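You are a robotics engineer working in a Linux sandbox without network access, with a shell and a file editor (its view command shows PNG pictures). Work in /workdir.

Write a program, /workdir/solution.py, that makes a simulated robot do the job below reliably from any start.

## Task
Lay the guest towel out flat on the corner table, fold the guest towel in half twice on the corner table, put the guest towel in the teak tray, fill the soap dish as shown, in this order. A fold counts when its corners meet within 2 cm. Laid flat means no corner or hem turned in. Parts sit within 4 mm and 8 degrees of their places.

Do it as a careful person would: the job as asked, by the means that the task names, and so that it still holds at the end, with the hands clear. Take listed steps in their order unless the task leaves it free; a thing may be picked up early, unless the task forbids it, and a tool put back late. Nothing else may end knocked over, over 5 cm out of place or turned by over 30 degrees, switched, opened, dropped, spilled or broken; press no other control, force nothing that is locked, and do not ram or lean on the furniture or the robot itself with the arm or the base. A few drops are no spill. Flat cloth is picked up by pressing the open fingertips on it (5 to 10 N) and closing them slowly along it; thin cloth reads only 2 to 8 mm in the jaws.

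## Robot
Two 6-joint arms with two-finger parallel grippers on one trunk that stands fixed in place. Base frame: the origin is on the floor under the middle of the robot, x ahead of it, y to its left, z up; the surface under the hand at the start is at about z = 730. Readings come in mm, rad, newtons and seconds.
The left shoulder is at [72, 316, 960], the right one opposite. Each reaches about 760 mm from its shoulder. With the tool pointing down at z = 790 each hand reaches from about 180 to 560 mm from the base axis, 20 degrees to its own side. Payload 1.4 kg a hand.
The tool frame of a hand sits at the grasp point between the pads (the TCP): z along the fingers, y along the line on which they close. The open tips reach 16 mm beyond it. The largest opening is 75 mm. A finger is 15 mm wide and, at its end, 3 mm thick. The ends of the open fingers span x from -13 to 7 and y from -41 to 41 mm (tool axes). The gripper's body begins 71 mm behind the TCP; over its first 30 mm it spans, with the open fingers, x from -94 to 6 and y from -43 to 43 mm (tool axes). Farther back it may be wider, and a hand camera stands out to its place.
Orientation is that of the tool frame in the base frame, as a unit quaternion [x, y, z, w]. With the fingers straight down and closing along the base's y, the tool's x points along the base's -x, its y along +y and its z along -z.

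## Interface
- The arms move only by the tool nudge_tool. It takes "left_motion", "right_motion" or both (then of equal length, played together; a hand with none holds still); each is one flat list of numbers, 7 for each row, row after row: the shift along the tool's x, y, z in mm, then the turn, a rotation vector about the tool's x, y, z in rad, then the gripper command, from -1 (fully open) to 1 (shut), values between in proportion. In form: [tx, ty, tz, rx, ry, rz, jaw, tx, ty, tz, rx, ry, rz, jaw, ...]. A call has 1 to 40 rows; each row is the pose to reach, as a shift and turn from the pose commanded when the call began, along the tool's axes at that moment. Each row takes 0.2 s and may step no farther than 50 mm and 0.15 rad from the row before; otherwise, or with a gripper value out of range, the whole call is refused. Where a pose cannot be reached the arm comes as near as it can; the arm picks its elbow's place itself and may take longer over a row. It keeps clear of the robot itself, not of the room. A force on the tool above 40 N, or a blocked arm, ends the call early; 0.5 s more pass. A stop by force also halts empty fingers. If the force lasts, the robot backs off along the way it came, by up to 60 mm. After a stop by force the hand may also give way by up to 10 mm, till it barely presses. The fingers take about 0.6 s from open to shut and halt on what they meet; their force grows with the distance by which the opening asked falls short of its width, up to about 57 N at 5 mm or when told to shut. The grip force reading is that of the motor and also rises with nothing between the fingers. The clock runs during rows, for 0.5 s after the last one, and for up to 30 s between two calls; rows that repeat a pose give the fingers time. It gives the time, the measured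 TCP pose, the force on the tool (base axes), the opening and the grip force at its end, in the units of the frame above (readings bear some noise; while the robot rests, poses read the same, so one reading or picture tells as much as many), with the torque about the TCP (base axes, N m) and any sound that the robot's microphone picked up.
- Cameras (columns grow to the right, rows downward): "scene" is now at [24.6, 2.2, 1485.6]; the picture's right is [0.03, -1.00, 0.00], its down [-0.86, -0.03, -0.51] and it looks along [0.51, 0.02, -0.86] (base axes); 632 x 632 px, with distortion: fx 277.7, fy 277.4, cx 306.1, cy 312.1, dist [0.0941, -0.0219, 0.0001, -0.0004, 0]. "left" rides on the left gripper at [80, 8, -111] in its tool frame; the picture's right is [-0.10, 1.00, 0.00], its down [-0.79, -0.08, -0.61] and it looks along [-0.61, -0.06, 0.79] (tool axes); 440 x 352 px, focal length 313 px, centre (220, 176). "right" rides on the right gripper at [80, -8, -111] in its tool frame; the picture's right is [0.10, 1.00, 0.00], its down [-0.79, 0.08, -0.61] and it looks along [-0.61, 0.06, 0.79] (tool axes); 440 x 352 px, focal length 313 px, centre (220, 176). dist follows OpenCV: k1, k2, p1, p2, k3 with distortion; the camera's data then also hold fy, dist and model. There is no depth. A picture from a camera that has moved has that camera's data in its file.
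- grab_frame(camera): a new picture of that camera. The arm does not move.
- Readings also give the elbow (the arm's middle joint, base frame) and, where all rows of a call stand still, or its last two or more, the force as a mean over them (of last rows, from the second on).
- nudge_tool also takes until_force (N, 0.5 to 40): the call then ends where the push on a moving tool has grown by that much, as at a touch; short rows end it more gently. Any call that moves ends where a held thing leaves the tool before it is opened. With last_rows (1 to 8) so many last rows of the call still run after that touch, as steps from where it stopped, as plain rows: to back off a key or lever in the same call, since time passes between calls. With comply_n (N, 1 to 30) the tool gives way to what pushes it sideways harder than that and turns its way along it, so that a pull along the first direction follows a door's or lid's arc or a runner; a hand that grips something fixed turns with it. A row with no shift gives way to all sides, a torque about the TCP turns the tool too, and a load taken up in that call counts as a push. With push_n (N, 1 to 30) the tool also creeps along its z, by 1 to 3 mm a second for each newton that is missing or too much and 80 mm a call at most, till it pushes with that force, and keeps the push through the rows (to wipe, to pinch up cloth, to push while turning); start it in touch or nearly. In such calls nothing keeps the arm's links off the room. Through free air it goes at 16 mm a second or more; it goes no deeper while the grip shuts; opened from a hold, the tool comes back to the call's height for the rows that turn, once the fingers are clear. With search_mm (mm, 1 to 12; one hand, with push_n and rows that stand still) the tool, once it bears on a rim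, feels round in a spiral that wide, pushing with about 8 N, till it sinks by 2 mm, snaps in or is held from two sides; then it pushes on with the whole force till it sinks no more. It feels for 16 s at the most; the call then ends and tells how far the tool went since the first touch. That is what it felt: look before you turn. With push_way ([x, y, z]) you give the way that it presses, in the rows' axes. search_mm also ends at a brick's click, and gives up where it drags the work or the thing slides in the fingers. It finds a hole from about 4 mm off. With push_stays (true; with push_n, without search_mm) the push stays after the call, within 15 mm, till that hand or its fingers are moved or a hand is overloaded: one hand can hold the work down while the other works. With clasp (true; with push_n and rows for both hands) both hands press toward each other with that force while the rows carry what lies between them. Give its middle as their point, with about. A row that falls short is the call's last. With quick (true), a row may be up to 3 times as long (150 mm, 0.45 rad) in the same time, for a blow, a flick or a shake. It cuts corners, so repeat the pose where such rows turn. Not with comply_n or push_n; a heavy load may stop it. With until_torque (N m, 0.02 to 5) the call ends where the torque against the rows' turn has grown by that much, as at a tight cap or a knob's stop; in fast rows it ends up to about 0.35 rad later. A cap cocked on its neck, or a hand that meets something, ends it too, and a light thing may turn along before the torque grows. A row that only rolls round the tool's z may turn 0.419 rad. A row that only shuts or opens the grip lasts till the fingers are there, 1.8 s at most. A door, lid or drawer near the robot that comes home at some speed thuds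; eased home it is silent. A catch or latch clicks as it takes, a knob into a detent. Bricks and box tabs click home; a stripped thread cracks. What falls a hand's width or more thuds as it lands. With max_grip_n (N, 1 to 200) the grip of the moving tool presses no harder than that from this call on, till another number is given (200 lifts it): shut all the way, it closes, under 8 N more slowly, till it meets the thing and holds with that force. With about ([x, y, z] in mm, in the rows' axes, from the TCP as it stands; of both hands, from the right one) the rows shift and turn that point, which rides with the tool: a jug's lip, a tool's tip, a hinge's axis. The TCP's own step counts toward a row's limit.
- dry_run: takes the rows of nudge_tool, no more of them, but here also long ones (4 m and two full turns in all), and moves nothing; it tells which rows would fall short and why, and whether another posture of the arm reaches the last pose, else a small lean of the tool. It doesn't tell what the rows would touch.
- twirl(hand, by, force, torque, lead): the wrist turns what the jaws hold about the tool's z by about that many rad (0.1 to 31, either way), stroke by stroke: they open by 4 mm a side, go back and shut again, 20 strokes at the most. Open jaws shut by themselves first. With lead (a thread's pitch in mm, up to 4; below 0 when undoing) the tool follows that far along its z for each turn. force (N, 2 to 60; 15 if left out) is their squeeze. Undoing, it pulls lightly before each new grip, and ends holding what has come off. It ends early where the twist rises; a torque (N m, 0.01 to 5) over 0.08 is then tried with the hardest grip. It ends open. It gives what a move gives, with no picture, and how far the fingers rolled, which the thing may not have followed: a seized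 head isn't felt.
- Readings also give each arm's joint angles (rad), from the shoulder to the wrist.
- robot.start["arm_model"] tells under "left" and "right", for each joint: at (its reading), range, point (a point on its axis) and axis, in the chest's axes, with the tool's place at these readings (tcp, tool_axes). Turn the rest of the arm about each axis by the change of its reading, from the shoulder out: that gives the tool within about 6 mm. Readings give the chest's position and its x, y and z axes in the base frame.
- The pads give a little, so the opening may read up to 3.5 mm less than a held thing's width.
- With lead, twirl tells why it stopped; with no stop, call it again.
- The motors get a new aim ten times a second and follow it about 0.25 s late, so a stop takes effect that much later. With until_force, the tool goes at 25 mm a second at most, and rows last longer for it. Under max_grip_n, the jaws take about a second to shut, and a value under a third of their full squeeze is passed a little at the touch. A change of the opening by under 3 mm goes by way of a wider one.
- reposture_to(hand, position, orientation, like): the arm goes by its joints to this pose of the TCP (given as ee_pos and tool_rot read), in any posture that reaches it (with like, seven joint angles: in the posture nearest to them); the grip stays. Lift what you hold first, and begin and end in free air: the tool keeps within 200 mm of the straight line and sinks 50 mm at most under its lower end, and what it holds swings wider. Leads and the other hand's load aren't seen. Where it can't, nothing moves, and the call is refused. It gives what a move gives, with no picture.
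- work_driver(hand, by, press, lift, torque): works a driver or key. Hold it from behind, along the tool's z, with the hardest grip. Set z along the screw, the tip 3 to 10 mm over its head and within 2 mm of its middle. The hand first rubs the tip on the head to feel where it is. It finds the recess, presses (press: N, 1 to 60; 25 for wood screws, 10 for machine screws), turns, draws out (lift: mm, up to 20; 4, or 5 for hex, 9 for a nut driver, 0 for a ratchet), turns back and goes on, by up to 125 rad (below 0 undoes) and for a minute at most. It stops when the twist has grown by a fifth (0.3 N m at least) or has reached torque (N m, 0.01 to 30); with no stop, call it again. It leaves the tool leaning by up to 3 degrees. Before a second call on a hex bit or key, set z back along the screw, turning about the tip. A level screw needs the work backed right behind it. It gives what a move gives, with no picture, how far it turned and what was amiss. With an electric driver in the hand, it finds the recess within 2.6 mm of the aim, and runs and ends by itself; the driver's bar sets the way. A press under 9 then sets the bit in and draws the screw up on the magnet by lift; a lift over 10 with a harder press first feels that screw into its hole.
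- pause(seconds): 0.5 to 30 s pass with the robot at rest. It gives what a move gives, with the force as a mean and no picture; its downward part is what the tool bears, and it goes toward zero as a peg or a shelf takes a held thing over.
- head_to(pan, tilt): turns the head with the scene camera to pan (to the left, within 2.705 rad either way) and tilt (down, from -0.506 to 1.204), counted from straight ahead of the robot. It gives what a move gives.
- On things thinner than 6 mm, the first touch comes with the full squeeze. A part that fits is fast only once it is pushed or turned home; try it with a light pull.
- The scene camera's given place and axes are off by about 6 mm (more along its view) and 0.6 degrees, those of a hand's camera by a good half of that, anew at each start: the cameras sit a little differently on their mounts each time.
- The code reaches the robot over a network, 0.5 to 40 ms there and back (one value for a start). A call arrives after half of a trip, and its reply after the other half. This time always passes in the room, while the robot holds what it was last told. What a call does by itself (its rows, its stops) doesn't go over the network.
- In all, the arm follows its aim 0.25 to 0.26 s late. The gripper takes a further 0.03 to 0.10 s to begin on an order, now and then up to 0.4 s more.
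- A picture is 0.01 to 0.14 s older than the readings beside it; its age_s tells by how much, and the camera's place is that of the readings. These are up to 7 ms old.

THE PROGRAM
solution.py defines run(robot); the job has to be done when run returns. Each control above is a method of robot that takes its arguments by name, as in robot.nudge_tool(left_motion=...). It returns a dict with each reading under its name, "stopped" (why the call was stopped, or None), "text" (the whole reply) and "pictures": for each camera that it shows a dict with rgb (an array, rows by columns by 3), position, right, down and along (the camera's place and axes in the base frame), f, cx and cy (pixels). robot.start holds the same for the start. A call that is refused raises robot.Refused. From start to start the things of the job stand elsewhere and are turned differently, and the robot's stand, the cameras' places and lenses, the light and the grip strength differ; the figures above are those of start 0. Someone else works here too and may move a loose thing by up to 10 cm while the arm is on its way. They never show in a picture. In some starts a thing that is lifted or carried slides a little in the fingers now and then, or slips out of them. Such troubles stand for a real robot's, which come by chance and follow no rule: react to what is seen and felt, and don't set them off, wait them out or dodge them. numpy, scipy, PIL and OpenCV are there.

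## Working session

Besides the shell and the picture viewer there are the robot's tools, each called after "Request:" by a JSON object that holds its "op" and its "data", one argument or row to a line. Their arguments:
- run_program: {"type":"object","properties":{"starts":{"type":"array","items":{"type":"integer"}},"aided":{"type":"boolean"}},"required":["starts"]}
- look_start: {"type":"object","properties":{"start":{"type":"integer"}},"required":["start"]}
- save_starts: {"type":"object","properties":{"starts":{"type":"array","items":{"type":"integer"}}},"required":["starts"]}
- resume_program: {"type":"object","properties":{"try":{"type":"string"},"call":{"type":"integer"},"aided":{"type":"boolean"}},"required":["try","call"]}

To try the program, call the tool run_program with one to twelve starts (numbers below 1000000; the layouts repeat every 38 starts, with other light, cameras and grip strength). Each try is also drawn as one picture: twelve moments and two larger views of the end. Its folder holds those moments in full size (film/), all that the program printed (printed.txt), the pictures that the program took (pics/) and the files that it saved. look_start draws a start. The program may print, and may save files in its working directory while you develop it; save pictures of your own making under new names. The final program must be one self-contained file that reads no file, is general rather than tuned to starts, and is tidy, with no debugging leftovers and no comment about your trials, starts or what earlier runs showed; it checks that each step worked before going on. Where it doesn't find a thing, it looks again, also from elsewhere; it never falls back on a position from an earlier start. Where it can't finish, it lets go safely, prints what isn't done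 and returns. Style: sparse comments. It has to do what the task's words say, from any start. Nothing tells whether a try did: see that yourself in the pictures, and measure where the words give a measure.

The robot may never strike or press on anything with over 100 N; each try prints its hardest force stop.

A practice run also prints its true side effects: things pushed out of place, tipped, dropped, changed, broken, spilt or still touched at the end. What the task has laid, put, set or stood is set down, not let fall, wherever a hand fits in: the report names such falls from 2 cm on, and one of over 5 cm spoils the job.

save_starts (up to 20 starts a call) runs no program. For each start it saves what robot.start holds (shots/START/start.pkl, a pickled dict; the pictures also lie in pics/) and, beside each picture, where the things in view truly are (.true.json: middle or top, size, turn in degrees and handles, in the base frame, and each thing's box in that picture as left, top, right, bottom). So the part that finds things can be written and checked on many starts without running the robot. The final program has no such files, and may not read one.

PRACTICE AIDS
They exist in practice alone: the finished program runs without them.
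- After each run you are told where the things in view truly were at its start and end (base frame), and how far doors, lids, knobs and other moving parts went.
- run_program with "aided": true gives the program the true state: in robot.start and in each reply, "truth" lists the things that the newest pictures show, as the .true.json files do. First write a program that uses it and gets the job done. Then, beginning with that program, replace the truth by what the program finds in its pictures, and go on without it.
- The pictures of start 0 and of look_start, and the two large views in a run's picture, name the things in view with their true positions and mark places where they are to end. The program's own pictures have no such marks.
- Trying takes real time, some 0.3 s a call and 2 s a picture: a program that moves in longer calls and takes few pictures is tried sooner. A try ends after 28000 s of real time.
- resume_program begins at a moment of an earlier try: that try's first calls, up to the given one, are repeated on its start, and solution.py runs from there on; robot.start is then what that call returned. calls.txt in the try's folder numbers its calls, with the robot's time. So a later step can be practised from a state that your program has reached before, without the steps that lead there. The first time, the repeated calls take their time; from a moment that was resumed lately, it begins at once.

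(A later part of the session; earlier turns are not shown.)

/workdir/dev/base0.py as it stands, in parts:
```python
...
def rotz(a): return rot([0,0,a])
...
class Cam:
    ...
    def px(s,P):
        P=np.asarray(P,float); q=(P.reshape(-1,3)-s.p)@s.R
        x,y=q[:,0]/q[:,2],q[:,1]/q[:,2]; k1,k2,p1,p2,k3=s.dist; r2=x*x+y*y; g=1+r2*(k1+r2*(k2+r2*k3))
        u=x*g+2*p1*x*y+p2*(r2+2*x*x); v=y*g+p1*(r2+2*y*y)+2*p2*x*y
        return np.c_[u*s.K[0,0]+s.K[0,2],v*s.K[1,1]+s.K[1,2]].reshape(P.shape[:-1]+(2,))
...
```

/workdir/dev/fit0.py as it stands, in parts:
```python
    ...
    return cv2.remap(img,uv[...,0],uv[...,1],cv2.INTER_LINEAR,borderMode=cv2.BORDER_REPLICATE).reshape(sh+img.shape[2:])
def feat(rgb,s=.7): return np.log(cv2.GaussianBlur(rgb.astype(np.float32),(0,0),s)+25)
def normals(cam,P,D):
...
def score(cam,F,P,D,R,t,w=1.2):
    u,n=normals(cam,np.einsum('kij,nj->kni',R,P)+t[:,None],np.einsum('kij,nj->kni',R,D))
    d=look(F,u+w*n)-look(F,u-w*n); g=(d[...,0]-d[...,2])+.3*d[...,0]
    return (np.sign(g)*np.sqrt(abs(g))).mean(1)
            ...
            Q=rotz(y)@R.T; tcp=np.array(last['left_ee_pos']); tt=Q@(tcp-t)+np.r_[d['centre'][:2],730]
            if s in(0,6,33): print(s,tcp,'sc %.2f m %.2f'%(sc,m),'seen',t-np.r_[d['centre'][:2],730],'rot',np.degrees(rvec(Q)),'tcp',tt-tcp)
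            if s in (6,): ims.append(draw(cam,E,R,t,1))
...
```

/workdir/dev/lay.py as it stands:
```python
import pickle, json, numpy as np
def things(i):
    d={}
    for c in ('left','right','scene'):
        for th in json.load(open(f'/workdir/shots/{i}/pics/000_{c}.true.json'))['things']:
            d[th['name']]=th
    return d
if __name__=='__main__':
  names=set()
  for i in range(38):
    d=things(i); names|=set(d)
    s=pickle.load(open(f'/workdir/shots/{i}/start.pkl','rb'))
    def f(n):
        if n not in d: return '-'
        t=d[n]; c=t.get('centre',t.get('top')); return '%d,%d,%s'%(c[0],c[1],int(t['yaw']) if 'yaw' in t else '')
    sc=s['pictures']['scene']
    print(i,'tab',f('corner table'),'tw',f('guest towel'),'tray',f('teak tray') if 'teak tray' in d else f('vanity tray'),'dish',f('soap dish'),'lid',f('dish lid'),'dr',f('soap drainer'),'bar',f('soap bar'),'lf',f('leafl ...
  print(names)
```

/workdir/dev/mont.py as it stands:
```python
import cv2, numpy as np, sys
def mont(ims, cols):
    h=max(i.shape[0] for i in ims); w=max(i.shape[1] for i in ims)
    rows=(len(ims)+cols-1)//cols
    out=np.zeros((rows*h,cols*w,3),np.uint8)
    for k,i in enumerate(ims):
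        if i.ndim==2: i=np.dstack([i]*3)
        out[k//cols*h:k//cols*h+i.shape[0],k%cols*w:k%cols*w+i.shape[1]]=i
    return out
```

View /workdir/v/s.png

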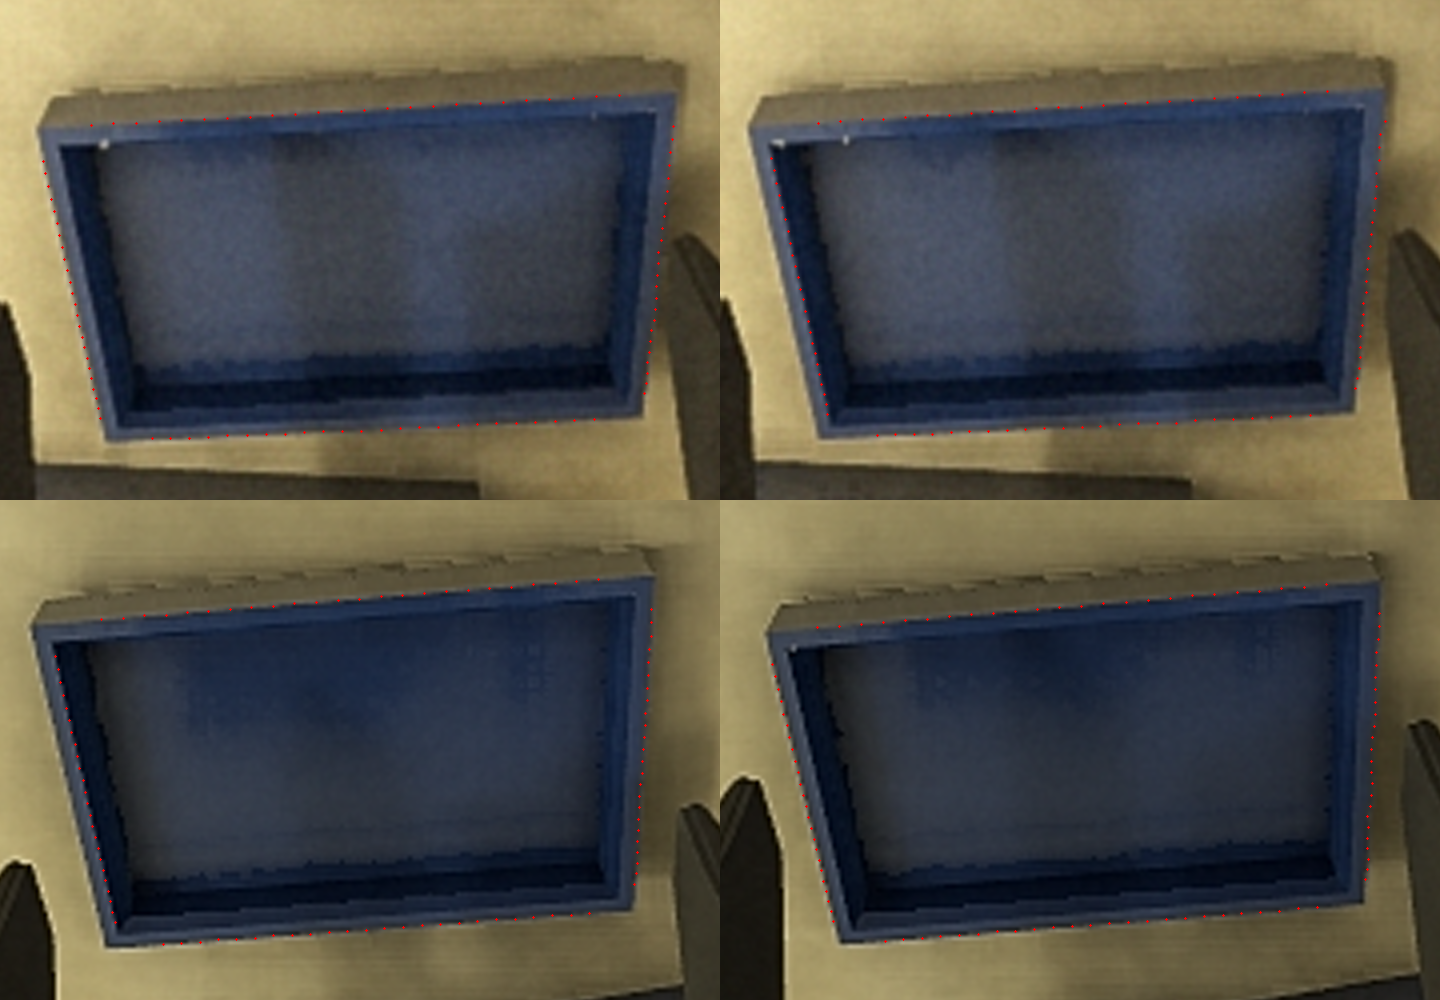

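```bash
cd /workdir/dev && python3 - <<'E'
s=open('fit0.py').read()
s=s.replace("g=(d[...,0]-d[...,2])+.3*d[...,0]","g=(d[...,0]-d[...,2])/100")
s=s.replace("return np.log(cv2.GaussianBlur(rgb.astype(np.float32),(0,0),s)+25)","return cv2.GaussianBlur(rgb.astype(np.float32),(0,0),s)")
s=s.replace("if s in(0,6,33): print(s,tcp,'sc %.2f m %.2f'%(sc,m),","if s in(0,3,6,18,33): print(s,tcp.astype(int),'m %.2f'%m,")
open('fit0.py','w').write(s)
E
python3 fit0.py
```

```text
0 [440 470 838] m 0.09 seen [-5.1  1.6  3.2] rot [-0.2 -0.3  1.8] tcp [ 4.6 -2.5 -3.3]
0 [441 511 845] m 0.09 seen [-6.2  1.   2.9] rot [-0.2 -0.5  2. ] tcp [ 3.9 -1.9 -3.3]
0 [440 471 838] m 0.09 seen [-4.7  1.4  3. ] rot [-0.1 -0.3  1.9] tcp [ 4.1 -2.6 -3.2]
0 [438 431 840] m 0.10 seen [-3.  -0.3  2.8] rot [ 0.2 -0.3  2. ] tcp [ 3.9 -1.5 -3.2]
0 [438 470 844] m 0.09 seen [-5.2  1.2  2.7] rot [-0.2 -0.5  1.9] tcp [ 4.3 -2.  -3. ]
0 [419 469 900] m 0.10 seen [-5.7  1.2  3. ] rot [-0.3 -0.4  1.7] tcp [ 4.5 -2.  -3.4]
0 [454 500 843] m 0.08 seen [-3.2  3.1  2.3] rot [-0.3 -0.6  2. ] tcp [ 1.1 -3.5 -2.7]
0 [481 508 838] m 0.10 seen [-0.4  4.4  2.3] rot [-0.3 -0.6  2. ] tcp [-1.8 -4.  -2.5]
0 [483 493 812] m 0.10 seen [0.4 3.2 2.5] rot [-0.2 -0.6  2. ] tcp [-1.9 -2.9 -2.5]
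3 [396 470 840] m 0.09 seen [-0.8 -8.4 -1.2] rot [ 2.4 -3.   0.9] tcp [-5.1  3.1 -0.5]
3 [393 510 843] m 0.07 seen [-0.5 -9.5  0.7] rot [ 2.4 -2.7  0.9] tcp [-5.6  4.1 -0.6]
3 [392 471 837] m 0.10 seen [-0.8 -7.4 -0.9] rot [ 2.4 -2.9  0.7] tcp [-4.7  2.3 -0.8]
3 [390 431 840] m 0.08 seen [-0.7 -7.7 -3.4] rot [ 2.4 -3.1  0.8] tcp [-4.8  2.4 -0.4]
3 [392 472 841] m 0.10 seen [-0.8 -8.7 -1.9] rot [ 2.3 -2.9  0.8] tcp [-5.   3.5  0.1]
3 [371 471 897] m 0.10 seen [ -3.2 -11.8  -1.5] rot [ 2.2 -2.9  0.7] tcp [-5.4  4.6 -1.3]
3 [404 501 842] m 0.07 seen [-1.5 -9.8 -1.9] rot [ 2.2 -3.1  0.9] tcp [-5.2  5.   1.8]
3 [431 508 838] m 0.09 seen [-2.8 -9.3 -2.5] rot [ 2.6 -2.6  0.8] tcp [-2.8  4.2  4.5]
3 [432 490 812] m 0.09 seen [-1.4 -8.1 -3.3] rot [ 2.3 -3.1  0.8] tcp [-3.6  4.7  4.4]
6 [492 419 838] m 0.10 seen [10.7  1.  -2.7] rot [-1.3  2.3  2.3] tcp [-6.  -0.4  4.6]
6 [493 461 843] m 0.09 seen [ 8.8  2.3 -4.2] rot [-1.8  2.2  2.4] tcp [-6.  -0.4  4.6]
6 [490 420 837] m 0.10 seen [10.8 -0.6 -3. ] rot [-1.2  2.4  2.5] tcp [-6.2  0.7  5.1]
6 [490 380 836] m 0.09 seen [12.  -1.4 -2.7] rot [-1.3  2.4  2.2] tcp [-5.8  2.   5.7]
6 [492 422 841] m 0.09 seen [10.1 -0.1 -4. ] rot [-1.4  2.1  2.5] tcp [-6.   0.9  5.6]
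6 [472 419 896] m 0.10 seen [11.7  1.7 -2.5] rot [-1.8  2.2  2.1] tcp [-5.   1.1  5.1]
6 [504 448 842] m 0.09 seen [ 6.4 -3.3 -3.6] rot [-1.7  2.1  2.5] tcp [-3.6  5.3  3.8]
6 [531 459 838] m 0.10 seen [ 0.3  0.8 -3.1] rot [-1.6  2.3  2.2] tcp [2.5 2.3 2. ]
6 [531 441 809] m 0.10 seen [ 1.  -2.3 -2.7] rot [-1.5  2.3  2.5] tcp [1.1 4.5 2. ]
6 [533 490 841] m 0.16 seen [ -3.2  -5.1 -13.6] rot [1.9 2.5 2. ] tcp [ 6.3  1.1 15.8]
18 [340  70 839] m 0.09 seen [ 3.2 -2.6 -6.3] rot [-0.2 -1.   2.7] tcp [-5.3  1.   5.5]
18 [340 108 838] m 0.09 seen [ 2.2 -1.7 -7.3] rot [-0.4 -1.2  2.6] tcp [-6.3  0.5  6. ]
18 [339  69 840] m 0.09 seen [ 3.5 -2.9 -6.7] rot [-0.1 -1.1  2.8] tcp [-5.7  0.7  5.8]
18 [340  31 841] m 0.09 seen [ 5.3 -3.  -5.8] rot [-0.2 -1.   2.7] tcp [-5.7  1.2  5.1]
18 [338  70 837] m 0.09 seen [ 3.3 -2.6 -6.5] rot [-0.2 -1.   2.7] tcp [-5.4  0.9  5.7]
18 [317  73 898] m 0.10 seen [ 2.2 -3.6 -7.1] rot [-0.2 -0.8  2.8] tcp [-4.8  0.7  6.2]
18 [354  98 843] m 0.09 seen [ 1.5 -4.  -6.7] rot [-0.6 -1.   2.5] tcp [-5.   3.8  5.9]
18 [381 111 840] m 0.10 seen [-2.8 -4.3 -6.7] rot [-0.6 -0.7  2.7] tcp [-0.9  5.5  6.2]
18 [378  92 812] m 0.09 seen [-2.1 -6.  -6.4] rot [-0.7 -0.6  2.7] tcp [-0.2  6.9  6. ]
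18 [380 140 840] m 0.09 seen [-3.8 -3.2 -7. ] rot [-0.7 -0.8  2.5] tcp [-1.2  4.7  6.1]
33 [449 271 844] m 0.09 seen [-2.3 -4.3 -2.1] rot [1.3 2.2 1.3] tcp [6.7 0.9 3.3]
33 [441 310 838] m 0.09 seen [ 2.1 -3.1  1.6] rot [0.9 3.1 1.3] tcp [2.9 0.4 1.3]
33 [443 269 840] m 0.08 seen [ 1.9 -6.3  0.9] rot [1.5 3.  1.4] tcp [3.8 2.6 1.2]
33 [443 231 840] m 0.09 seen [ 2.2 -7.   0. ] rot [1.9 2.8 1.2] tcp [3.9 2.4 0.7]
33 [439 271 835] m 0.09 seen [ 1.9 -5.5  1.6] rot [1.5 3.  1.4] tcp [3.6 1.8 0.8]
33 [421 271 896] m 0.09 seen [ 5.2 -8.3  2.5] rot [1.5 3.  1.4] tcp [3.4 2.4 1. ]
33 [454 299 840] m 0.08 seen [ 3.4 -3.9  0.8] rot [1.3 3.4 1.5] tcp [2.4 0.7 1.6]
33 [481 310 838] m 0.07 seen [ 5.1 -1.4  1.7] rot [1.5 4.1 1.6] tcp [ 1.4 -1.4 -0.5]
33 [483 290 811] m 0.10 seen [ 3.7 -2.9  0.2] rot [1.6 3.8 1.4] tcp [1.2 0.7 0.4]
33 [480 340 835] m 0.09 seen [4.7 0.5 2.1] rot [1.3 3.8 1.2] tcp [ 0.8 -2.9 -0.3]
```

```bash
cd /workdir/dev && cat > col.py <<'E'
exec(open('base0.py').read())
from lay import things
np.set_printoptions(precision=2)
S={}
for i in range(38):
    s=pickle.load(open(f'/workdir/shots/{i}/start.pkl','rb')); c=Cam(s['pictures']['scene']); d=things(i)
    if 'soap dish' not in d: continue
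    im=cv2.GaussianBlur(c.rgb.astype(np.float32),(0,0),.8)
    def at(p):
        u=c.px(p).round().astype(int); return im[u[1],u[0]]
    D=np.array(d['soap dish']['centre'])
    tab=np.median([at(D+[-200,-y,-8]) for y in (250,300,350,400)]+[at(D+[0,-100,-8])],0)
    def f(c,ref): 
        l=np.log(c+4)-np.log(ref+4); return [l[0]-l[1],l[2]-l[1],l[1]]
    S.setdefault('table',[]).append(f(tab,np.full(3,160.)))
    for n,o in (('soap dish',[0,0,-4]),('dish lid',[0,28,8]),('soap bar',[0,0,10]),('soap drainer',[0,0,5]),('teak tray',[-80,40,-8]),('guest towel',[0,70,10])):
        if n in d: S.setdefault(n,[]).append(f(at(np.array(d[n]['centre'])+o),tab))
for n,v in S.items(): print(n,*np.percentile(v,[0,15,50,85,100],axis=0).T)
ims=[]
from mont import mont
for st in (0,6,22):
    out,T=pickle.load(open(f'../runs/011_start{st}/data.pkl','rb')); c=Cam(out[0][1]['pictures']['scene']); L=T['leaflet']
    R=rotz(np.radians(L['yaw']+90)); a,h=np.meshgrid(np.arange(230,-230,-1.),np.arange(290,-25,-1.))
    P=np.dstack([-96+h*96/265*(1 if st==0 else 1.0),a,h])@R.T+np.r_[L['centre'][:2],730]; uv=c.px(P).astype(np.float32)
    ims.append(cv2.remap(c.rgb,uv[...,0],uv[...,1],cv2.INTER_CUBIC)[...,::-1])
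cv2.imwrite('../v/s.png',mont(ims,3))
E
python3 col.py
```

```text
table [0.05 0.07 0.09 0.12 0.14] [-0.45 -0.42 -0.39 -0.36 -0.27] [-0.98  0.03  0.12  0.19  0.23]
soap dish [-0.3  -0.27 -0.25 -0.2  -0.  ] [0.06 0.49 0.63 0.66 0.69] [-1.63 -1.22 -1.12 -1.06 -0.23]
dish lid [-0.31 -0.28 -0.24 -0.09  0.09] [-0.11  0.35  0.62  0.66  0.7 ] [-1.98 -1.18 -1.1  -1.01 -0.17]
soap bar [0.11 0.14 0.16 0.19 0.21] [0.03 0.13 0.15 0.18 0.2 ] [-0.44 -0.25 -0.14 -0.08  0.69]
soap drainer [0.02 0.35 0.4  0.49 0.62] [-0.87 -0.7  -0.55 -0.44  0.1 ] [-1.95 -1.49 -1.27 -1.09 -0.36]
guest towel [-0.99 -0.85 -0.75 -0.67 -0.52] [-0.01  0.11  0.14  0.17  0.18] [-1.26 -0.96 -0.73 -0.4  -0.34]
teak tray [0.32 0.43 0.45 0.47 0.48] [-0.91 -0.87 -0.81 -0.75 -0.32] [-1.01 -0.9  -0.8  -0.72  0.1 ]
```

View /workdir/v/s.png

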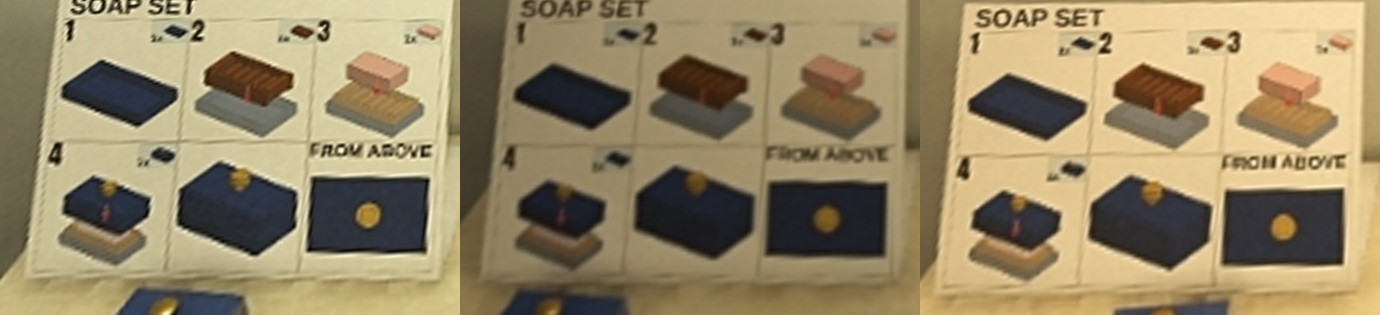

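```bash
cd /workdir && ls -la . dev runs | head -120 && cat dev/base0.py
```

```text
.:
total 40
drwxr-xr-x  8 agent agent 4096 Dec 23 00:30 .
drwxr-xr-x 22 root  root  4096 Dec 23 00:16 ..
drwxr-xr-x  2 agent agent 4096 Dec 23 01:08 dev
drwxr-xr-x  2 agent agent 4096 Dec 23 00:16 pics
drwxr-xr-x 18 agent agent 4096 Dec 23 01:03 runs
drwxr-xr-x 40 agent agent 4096 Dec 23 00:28 shots
-rw-r--r--  1 agent agent 7756 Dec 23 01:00 solution.py
drwxr-xr-x  3 agent agent 4096 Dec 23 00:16 start0
drwxr-xr-x  2 agent agent 4096 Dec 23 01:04 v

dev:
total 36012
drwxr-xr-x 2 agent agent     4096 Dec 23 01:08 .
drwxr-xr-x 8 agent agent     4096 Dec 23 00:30 ..
-rw-r--r-- 1 agent agent     6480 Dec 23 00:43 base0.py
-rw-r--r-- 1 agent agent     1500 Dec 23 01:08 col.py
-rw-r--r-- 1 agent agent 36788680 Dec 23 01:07 dishfits.pkl
-rw-r--r-- 1 agent agent      941 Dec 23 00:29 e1.py
-rw-r--r-- 1 agent agent     1481 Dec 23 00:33 e2.py
-rw-r--r-- 1 agent agent      317 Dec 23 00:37 e3.py
-rw-r--r-- 1 agent agent      556 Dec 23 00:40 e4.py
-rw-r--r-- 1 agent agent      721 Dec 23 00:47 e5.py
-rw-r--r-- 1 agent agent      656 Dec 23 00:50 e6.py
-rw-r--r-- 1 agent agent     1276 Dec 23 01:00 e7.py
-rw-r--r-- 1 agent agent     1819 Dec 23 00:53 feas.py
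-rw-r--r-- 1 agent agent     4053 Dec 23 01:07 fit0.py
-rw-r--r-- 1 agent agent      846 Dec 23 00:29 kin0.py
-rw-r--r-- 1 agent agent      470 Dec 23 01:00 lamp.py
-rw-r--r-- 1 agent agent      869 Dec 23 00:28 lay.py
-rw-r--r-- 1 agent agent      357 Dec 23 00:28 mont.py
-rw-r--r-- 1 agent agent      877 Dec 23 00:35 show.py
-rw-r--r-- 1 agent agent      649 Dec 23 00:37 tops.py
-rw-r--r-- 1 agent agent      450 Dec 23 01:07 z.py

runs:
total 72
drwxr-xr-x 18 agent agent 4096 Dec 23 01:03 .
drwxr-xr-x  8 agent agent 4096 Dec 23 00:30 ..
drwxr-xr-x  4 agent agent 4096 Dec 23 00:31 003_start0
drwxr-xr-x  4 agent agent 4096 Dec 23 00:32 004_start34
drwxr-xr-x  4 agent agent 4096 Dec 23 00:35 005_start34
drwxr-xr-x  4 agent agent 4096 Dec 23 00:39 006_start34
drwxr-xr-x  4 agent agent 4096 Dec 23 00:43 007_start34
drwxr-xr-x  4 agent agent 4096 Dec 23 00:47 008_start34
drwxr-xr-x  4 agent agent 4096 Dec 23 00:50 009_start34
drwxr-xr-x  4 agent agent 4096 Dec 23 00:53 010_start34
drwxr-xr-x  4 agent agent 4096 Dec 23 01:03 011_start0
drwxr-xr-x  4 agent agent 4096 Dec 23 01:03 011_start14
drwxr-xr-x  4 agent agent 4096 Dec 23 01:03 011_start18
drwxr-xr-x  4 agent agent 4096 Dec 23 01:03 011_start22
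drwxr-xr-x  4 agent agent 4096 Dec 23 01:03 011_start3
drwxr-xr-x  4 agent agent 4096 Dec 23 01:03 011_start31
drwxr-xr-x  4 agent agent 4096 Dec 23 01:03 011_start33
drwxr-xr-x  4 agent agent 4096 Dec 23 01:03 011_start6
import time, pickle
import numpy as np, cv2
from scipy.spatial.transform import Rotation as Rot
np.set_printoptions(precision=1,suppress=True,linewidth=160)
TABLE=730.
BASE={'left':np.array([60.,300.]),'right':np.array([60.,-300.])}
DOWN=np.diag([-1.,1.,-1.])
def rot(v): return Rot.from_rotvec(v).as_matrix()
def rotz(a): return rot([0,0,a])
def rvec(R): return Rot.from_matrix(R).as_rotvec()
def ik(side,p,R):
    w=np.asarray(p,float)-166.3*R[:,2]-44*R[:,0]
    d=w[:2]-BASE[side]
    yaw=np.arctan2(d[1],d[0])
    M=rotz(-yaw)@R
    z=M[:,2]
    swing=np.arcsin(np.clip(z[1],-1,1)); pitch=np.arctan2(-z[2],z[0])
    y=(rot([0,pitch,0])@rotz(swing)).T@M[:,1]
    roll=np.arctan2(y[2],y[1])
    r=np.hypot(*d)-20-74*np.cos(pitch); h=w[2]-960+74*np.sin(pitch)
    L=np.hypot(r,h); a,b=264.,252.24
    c=np.clip((L*L-a*a-b*b)/(2*a*b),-1,1); bend=np.arccos(c)
    sh=np.arctan2(r,h)-np.arctan2(b*np.sin(bend),a+b*c)
    el=bend+0.2402
    wr=pitch-sh-(el-np.pi/2)
    return np.array([yaw,sh,el,wr,swing,roll]),L
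def pose(yaw=0.,tilt=0.,toward=None):
    toward=yaw if toward is None else toward
    return rot(np.array([np.sin(toward),-np.cos(toward),0])*tilt)@rotz(yaw)@DOWN
class Bot:
    def __init__(s,robot):
        s.r=robot; s.last=robot.start; s.log=[]
        s.cmd={h:s.meas(h) for h in BASE}
        s.jaw={h:(-1. if s.last[h+'_finger_gap']>70 else 1.) for h in BASE}
    def meas(s,h):
        return np.array(s.last[h+'_ee_pos'],float),Rot.from_quat(s.last[h+'_tool_rot']).as_matrix()
    def rows(s,paths,**kw):
        n=max(len(v) for v in paths.values())
        for k in range(0,n,40):
            a={};end={}
            for h,v in paths.items():
                v=(list(v)+[v[-1]]*(n-len(v)))[k:k+40]
                p0,R0=s.cmd[h]
                a[h+'_motion']=[float(x) for p,R,j in v for x in np.r_[R0.T@(p-p0),rvec(R0.T@R),j]]
                end[h]=v[-1]
            t=time.time()
            s.last=s.r.nudge_tool(**a,**kw)
            for h,(p,R,j) in end.items():
                s.cmd[h]=(np.array(p,float),R); s.jaw[h]=j
                pm,Rm=s.meas(h)
                print('t%.1f (%.1fs) %s n%d cmd'%(s.last['time_s'],time.time()-t,h[0],len(a[h+'_motion'])//7),p,'err',pm-p,np.degrees(rvec(Rm@R.T)),'F',s.last[h+'_ft_force'],'gap',s.last[h+'_finger_gap'],s.last[h+'_finger_force'],s.last['stopped'] or '')
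            odd=[l for l in s.last['text'].split('\n') if not l.startswith(('time_s','left_','right_','chest','head','left joints allow','right joints allow','hardest','stops so'))]
            if odd: print('  !!',odd)
            if s.last['stopped'] or 'short' in s.last['text']:
                for h in end: s.cmd[h]=s.meas(h)
                break
        return s.last
    def line(s,h,way,step=35,turn=0.12,n=None,hold=0):
        p0,R0=s.cmd[h]; j0=s.jaw[h]; out=[]
        for p,R,j in way:
            p=p0 if p is None else np.array(p,float); R=R0 if R is None else R; j=j0 if j is None else j
            v=rvec(R@R0.T)
            m=n or int(max(1,np.ceil(np.linalg.norm(p-p0)/step),np.ceil(np.linalg.norm(v)/turn)))
            out+=[(p0+(p-p0)*t,rot(v*t)@R0,j0+(j-j0)*t) for t in np.arange(1,m+1)/m]
            p0,R0,j0=p,R,j
        return out+[out[-1]]*hold
    def go(s,h,p=None,R=None,j=None,step=35,n=None,hold=0,**kw):
        return s.rows({h:s.line(h,[(p,R,j)],step=step,n=n,hold=hold)},**kw)
    def snap(s,c,name=None):
        t=time.time()
        r=s.r.grab_frame(camera=c)
        if name: pickle.dump(r,open(name+'.pkl','wb'))
        return r
def truth(r,name):
    for t in r.get('truth',[]):
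        if t['name']==name: return t
class Cam:
    def __init__(s,d):
        s.rgb=d['rgb']; s.p=np.array(d['position'],float)
        s.R=np.array([d['right'],d['down'],d['along']],float).T
        s.K=np.array([[d['f'],0,d['cx']],[0,d.get('fy',d['f']),d['cy']],[0,0,1.]])
        s.dist=np.array(d.get('dist',np.zeros(5)),float)
    def px(s,P):
        P=np.asarray(P,float); q=(P.reshape(-1,3)-s.p)@s.R
        x,y=q[:,0]/q[:,2],q[:,1]/q[:,2]; k1,k2,p1,p2,k3=s.dist; r2=x*x+y*y; g=1+r2*(k1+r2*(k2+r2*k3))
        u=x*g+2*p1*x*y+p2*(r2+2*x*x); v=y*g+p1*(r2+2*y*y)+2*p2*x*y
        return np.c_[u*s.K[0,0]+s.K[0,2],v*s.K[1,1]+s.K[1,2]].reshape(P.shape[:-1]+(2,))
    def ray(s,uv):
        uv=np.asarray(uv,float); n=cv2.undistortPoints(uv.reshape(-1,1,2),s.K,s.dist)[:,0]
        return (np.c_[n,np.ones(len(n))]@s.R.T).reshape(uv.shape[:-1]+(3,))
    def at(s,uv,z):
        d=s.ray(uv); return s.p+d*((z-s.p[2])/d[...,2])[...,None]
    def top(s,x0,x1,y0,y1,z=733,res=1.):
        X,Y=np.meshgrid(np.arange(x1,x0,-res),np.arange(y1,y0,-res),indexing='ij')
        uv=s.px(np.dstack([X,Y,np.full_like(X,z)])).astype(np.float32)
        return cv2.remap(s.rgb,uv[...,0],uv[...,1],cv2.INTER_CUBIC)
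def bearing(h,p): return np.arctan2(p[1]-BASE[h][1],p[0]-BASE[h][0])
def tw(b):
    t=truth(b.last,'guest towel'); 
    if t: print('   towel',t['own_corners'],t['lies_open'],t['top_z'])
def ok(h,p,R,m=0.06):
    q,L=ik(h,p,R)
    return L<508 and q[2]<3.05-m and abs(q[3])<1.536-m and abs(q[4])<1.3 and abs(q[5])<2.059-m and q[1]>-1.0
def grasp_pose(h,p,head,slack=0.6):
    best=None
    for k in (0,np.pi):
        for d in np.arange(-slack,slack+.01,0.1):
            for t in np.arange(-0.5,0.61,0.05):
                R=pose(head+k+d,t)
                if ok(h,np.r_[p[:2],735],R) and ok(h,np.r_[p[:2],800],R):
                    c=abs(d)+abs(t)+0.1*abs(ik(h,np.r_[p[:2],740],R)[0][5])
                    if best is None or c<best[0]: best=(c,R,head+k+d,t)
    print('grasp pose',h,p,best and np.degrees(best[2:]))
    return best[1]
def sn(b,n,cs=('scene',)):
    for c in cs: r=b.snap(c,n+c)
    t=truth(r,'guest towel')
    if t: print('   towel',n,t['own_corners'],t['lies_open'],t['top_z']); return np.array(t['own_corners'])
def radial(h,p,t): return pose(bearing(h,p),t)
def pinch(b,h,g,R,j=-0.3,depth=735,tag=None):
    b.go(h,np.r_[g,790],R,j=j)
    b.go(h,np.r_[g,depth],step=15,hold=1)
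    if tag: sn(b,tag+'0',(h,))
    b.go(h,np.r_[g,depth+3],j=1,n=6,hold=1)
    if tag: sn(b,tag+'1',(h,))
def both(b,L,R,step=25,hold=0,n=None,**kw):
    n=n or max(len(b.line('left',[L],step=step)),len(b.line('right',[R],step=step)))
    for h,w in (('left',L),('right',R)):
        if not all(ok(h,p,r,0.02) for p,r,j in b.line(h,[w],n=n)): print('  ?? reach',h,ik(h,*b.line(h,[w],n=n)[-1][:2]))
    return b.rows({'left':b.line('left',[L],n=n,hold=hold),'right':b.line('right',[R],n=n,hold=hold)},**kw)
```

```bash
cd /workdir && cat dev/fit0.py dev/lay.py dev/show.py dev/mont.py; for f in dev/e5.py dev/e6.py dev/e7.py; do echo "#### $f"; cat $f; done
```

```text
exec(open('/workdir/dev/base0.py').read())
from scipy import ndimage as ndi
from scipy.optimize import least_squares
from mont import mont
def ring(l,w,z):
    c=np.array([[l/2,w/2,z],[-l/2,w/2,z],[-l/2,-w/2,z],[l/2,-w/2,z]])
    return [(c[i],c[(i+1)%4]) for i in range(4)]
def samples(edges,n=14):
    t=(np.arange(n)+.5)/n*.86+.07
    P=np.concatenate([a+(b-a)*t[:,None] for a,b in edges]); D=np.concatenate([np.tile((b-a)/np.linalg.norm(b-a),(n,1)) for a,b in edges])
    return P,D
def look(img,uv):
    sh=uv.shape[:-1]; uv=uv.reshape(-1,sh[-1],2).astype(np.float32)
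    return cv2.remap(img,uv[...,0],uv[...,1],cv2.INTER_LINEAR,borderMode=cv2.BORDER_REPLICATE).reshape(sh+img.shape[2:])
def feat(rgb,s=.7): return cv2.GaussianBlur(rgb.astype(np.float32),(0,0),s)
def normals(cam,P,D):
    u=cam.px(P); d=cam.px(P+D)-u; d/=np.linalg.norm(d,axis=-1,keepdims=True)
    return u,np.stack([-d[...,1],d[...,0]],-1)
def score(cam,F,P,D,R,t,w=1.2):
    u,n=normals(cam,np.einsum('kij,nj->kni',R,P)+t[:,None],np.einsum('kij,nj->kni',R,D))
    d=look(F,u+w*n)-look(F,u-w*n); g=(d[...,0]-d[...,2])/100
    return (np.sign(g)*np.sqrt(abs(g))).mean(1)
def coarse(cam,P,D,c,yaw):
    F=feat(cam.rgb,1.2)
    G=np.array(np.meshgrid(np.arange(-34,35,2.),np.arange(-34,35,2.),np.radians(np.arange(-9,10,1.5)))).reshape(3,-1).T
    R=Rot.from_euler('z',G[:,2]+yaw).as_matrix(); t=np.c_[G[:,:2]+c[:2],np.full(len(G),730)]
    s=score(cam,F,P[::2],D[::2],R,t,2); res=[]
    rng=np.random.default_rng(0); F=feat(cam.rgb)
    for k in np.argsort(-s)[:8]:
        Rb,tb=R[k],t[k]
        for sg in (1,1,.7,.7,.5,.5,.3,.3,.2,.1):
            ray=(tb-cam.p)/np.linalg.norm(tb-cam.p)
            Rs=Rot.from_rotvec(rng.normal(size=(200,3))*.03*sg).as_matrix()@Rb; ts=tb+rng.normal(size=(200,3))*sg+ray*rng.normal(size=(200,1))*5*sg
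            Rs[0],ts[0]=Rb,tb
            ss=score(cam,F,P,D,Rs,ts); j=ss.argmax(); Rb,tb=Rs[j],ts[j]
        res.append((ss[j],Rb,tb))
    return max(res,key=lambda r:r[0])
def edgepts(cam,P,D,R,t,reach=2):
    F=cv2.GaussianBlur(cam.rgb.astype(np.float32),(0,0),.6)
    u,n=normals(cam,P@R.T+t,D@R.T); s=np.arange(-reach,reach+.01,.1)
    q=u[:,None]+n[:,None]*s[:,None]
    w=look(F,u+1.8*n)-look(F,u-1.8*n); w/=np.linalg.norm(w,axis=-1,keepdims=True)+1e-6
    g=((look(F,q+.8*n[:,None])-look(F,q-.8*n[:,None]))*w[:,None]).sum(-1)
    g=ndi.gaussian_filter1d(g,4,axis=1,mode='nearest')
    k=g.argmax(1); good=(k>0)&(k<len(s)-1)&(g.max(1)>10)
    return u+n*s[k][:,None],n,good
def refine(cam,P,D,R,t):
    for it in range(2):
        e,n,good=edgepts(cam,P,D,R,t)
        f=lambda x:((cam.px(P@(rot(x[:3])@R).T+t+x[3:])-e)*n).sum(1)[good]
        r=least_squares(f,np.zeros(6),loss='cauchy',f_scale=.3,x_scale=[.01]*3+[1]*3); R=rot(r.x[:3])@R; t=t+r.x[3:]
    return R,t,(e,n,good),np.median(abs(r.fun))
def draw(cam,edges,R,t,k=2):
    im=cv2.resize(cam.rgb[...,::-1],None,fx=k,fy=k,interpolation=cv2.INTER_CUBIC)
    for a,b in edges:
        u=((cam.px(np.array([a,b])@R.T+t)+.5)*k-.5)*16
        cv2.line(im,tuple(u[0].astype(int)),tuple(u[1].astype(int)),(0,0,255),1,cv2.LINE_AA,4)
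    return im
if __name__=='__main__':
    E=ring(107,67,17); P,D=samples(E,24); res={}; ims=[]
    for s in (0,3,6,14,18,22,31,33):
        out,T=pickle.load(open(f'../runs/011_start{s}/data.pkl','rb')); d=T['soap dish']; res[s]=[]
        for n,r,last in out:
            if n!='soap dish': continue
            cam=Cam(r['pictures']['left']); y=np.radians(d['yaw'])
            sc,R,t=coarse(cam,P,D,np.array(d['centre']),y); R,t,e,m=refine(cam,P,D,R,t)
            res[s].append((r['pictures']['left'],last,R,t,e,m,d))
            # true <- read transform
            Q=rotz(y)@R.T; tcp=np.array(last['left_ee_pos']); tt=Q@(tcp-t)+np.r_[d['centre'][:2],730]
            if s in(0,3,6,18,33): print(s,tcp.astype(int),'m %.2f'%m,'seen',t-np.r_[d['centre'][:2],730],'rot',np.degrees(rvec(Q)),'tcp',tt-tcp)
            if s in (6,): ims.append(draw(cam,E,R,t,1))
    pickle.dump(res,open('dishfits.pkl','wb')); cv2.imwrite('../v/s.png',mont(ims,5))
import pickle, json, numpy as np
def things(i):
    d={}
    for c in ('left','right','scene'):
        for th in json.load(open(f'/workdir/shots/{i}/pics/000_{c}.true.json'))['things']:
            d[th['name']]=th
    return d
if __name__=='__main__':
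  names=set()
  for i in range(38):
    d=things(i); names|=set(d)
    s=pickle.load(open(f'/workdir/shots/{i}/start.pkl','rb'))
    def f(n):
        if n not in d: return '-'
        t=d[n]; c=t.get('centre',t.get('top')); return '%d,%d,%s'%(c[0],c[1],int(t['yaw']) if 'yaw' in t else '')
    sc=s['pictures']['scene']
    print(i,'tab',f('corner table'),'tw',f('guest towel'),'tray',f('teak tray') if 'teak tray' in d else f('vanity tray'),'dish',f('soap dish'),'lid',f('dish lid'),'dr',f('soap drainer'),'bar',f('soap bar'),'lf',f('leaflet'),'f%d'%sc['f'],s['head pan, tilt'],sc['rgb'].shape[0])
  print(names)
import sys, pickle, glob, cv2, numpy as np
from mont import mont
# usage: show.py run cols name[:x0,y0,x1,y1[:scale]] ...
run=sorted(glob.glob('/workdir/runs/%s*'%sys.argv[1]))[0]
ims=[]
for a in sys.argv[3:]:
    p=a.split(':')
    f=glob.glob(f'{run}/{p[0]}.pkl')
    if f: im=list(pickle.load(open(f[0],'rb'))['pictures'].values())[0]['rgb'][...,::-1]
    else: im=cv2.imread((sorted(glob.glob(f'{run}/pics/{p[0]}*.png'))+sorted(glob.glob(f'{run}/{p[0]}*.png'))+sorted(glob.glob(f'{run}/{p[0]}*.jpg')))[0])
    if len(p)>1 and p[1]:
        x0,y0,x1,y1=map(int,p[1].split(',')); im=im[y0:y1,x0:x1]
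    if len(p)>2: im=cv2.resize(im,None,fx=float(p[2]),fy=float(p[2]),interpolation=cv2.INTER_CUBIC if float(p[2])>1 else cv2.INTER_AREA)
    im=im.copy(); cv2.putText(im,p[0],(3,14),0,0.5,(0,0,255),1); ims.append(im)
cv2.imwrite('/workdir/v/s.png',mont(ims,int(sys.argv[2])))
import cv2, numpy as np, sys
def mont(ims, cols):
    h=max(i.shape[0] for i in ims); w=max(i.shape[1] for i in ims)
    rows=(len(ims)+cols-1)//cols
    out=np.zeros((rows*h,cols*w,3),np.uint8)
    for k,i in enumerate(ims):
        if i.ndim==2: i=np.dstack([i]*3)
        out[k//cols*h:k//cols*h+i.shape[0],k%cols*w:k%cols*w+i.shape[1]]=i
    return out
#### dev/e5.py
def run(robot):
    b=Bot(robot)
    b.go('left',[280,170,760]); b.go('left',[275,170,763],j=-0.6,n=3); b.go('left',[260,200,850]); K=sn(b,'a')
    D=K[3][:2]; a=np.radians(-165); g=D+42*np.array([np.cos(a),np.sin(a)])
    R=grasp_pose('left',g,a)
    b.go('left',np.r_[g,850],R)
    pinch(b,"left",g,R,j=-0.4,depth=731,tag='p')
    both(b,(np.r_[g,850],None,None),([330,-280,900],None,None))
    both(b,([400,160,1060],pose(0,0.4),None),([400,-260,1060],pose(0.5,0.4),None),hold=2); sn(b,'b')
    both(b,([400,170,1060],pose(0,0.4),None),([400,-270,1060],pose(0.5,0.4),None),hold=2); sn(b,'c')
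    both(b,([400,180,1060],pose(0,0.4),None),([400,-280,1060],pose(0.5,0.4),None),hold=2); sn(b,'d',('left','right','scene'))
#### dev/e6.py
def run(robot):
    b=Bot(robot)
    yl,yr=210,-190
    both(b,([440,yl,1040],pose(0,0.35),None),([440,yr,1040],pose(0.5,0.35),None))
    both(b,([470,yl,990],pose(0,0.3),None),([490,yr,990],pose(0.6,0.3),None)); sn(b,'a')
    both(b,([420,yl,910],pose(0.3,0.),None),([420,yr,910],pose(0.7,0.),None)); sn(b,'b')
    both(b,([260,yl,765],pose(0.78,0.),None),([260,yr,765],pose(0.78,0.),None)); sn(b,'c',('left','right','scene'))
    both(b,([258,yl,762],None,-0.5),([258,yr,762],None,-0.5),n=4)
    both(b,([240,yl+30,850],None,None),([240,yr-30,850],None,None))
    both(b,([200,450,1000],pose(0.7),None),([240,-300,1000],pose(0),None),step=45); sn(b,'d')
#### dev/e7.py
import io, contextlib
def lean(h,p,head):
    for t in np.arange(0,1.0,0.04):
        R=pose(head,t,bearing(h,p))
        if ok(h,p,R): return R
def run(robot):
  f=io.StringIO()
  with contextlib.redirect_stdout(f):
    b=Bot(robot); out=[]
    both(b,([330,480,1200],pose(0.6,1.5),None),([390,-300,1220],pose(0,1.5),None),step=45)
    r=b.snap('scene'); out.append(('scene',r,b.last))
    T={t['name']:t for t in robot.start['truth']+r['truth']}
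    def view(n,c,head,z,off=40,side=0):
        p=np.r_[c[0]-off*np.cos(head)-side*np.sin(head),c[1]-off*np.sin(head)+side*np.cos(head),z]; R=lean('left',p,head)
        if R is None: return
        b.go('left',p,R,step=45,hold=1); r=b.snap('left'); out.append((n,r,b.last))
        T.update({t['name']:t for t in r['truth']})
    b.go('left',[330,330,950],pose(0,0.2),step=45)
    for n in ('soap drainer','soap bar','dish lid'):
        c=T[n]['centre']; view(n,c,bearing('left',c),860 if n=='dish lid' else 840)
    if 'soap dish' in T:
      c=T['soap dish']['centre']
      for a in ((0,840),(0,840,40,40),(0,840),(0,840,40,-40),(0,840),(0,900,60),(-0.8,840),(-1.57,840),(-1.57,810,20),(-1.57,840,70)):
        view('soap dish',c,*a)
    pickle.dump((out,T),open('data.pkl','wb'))
  open('log.txt','w').write(f.getvalue())
```

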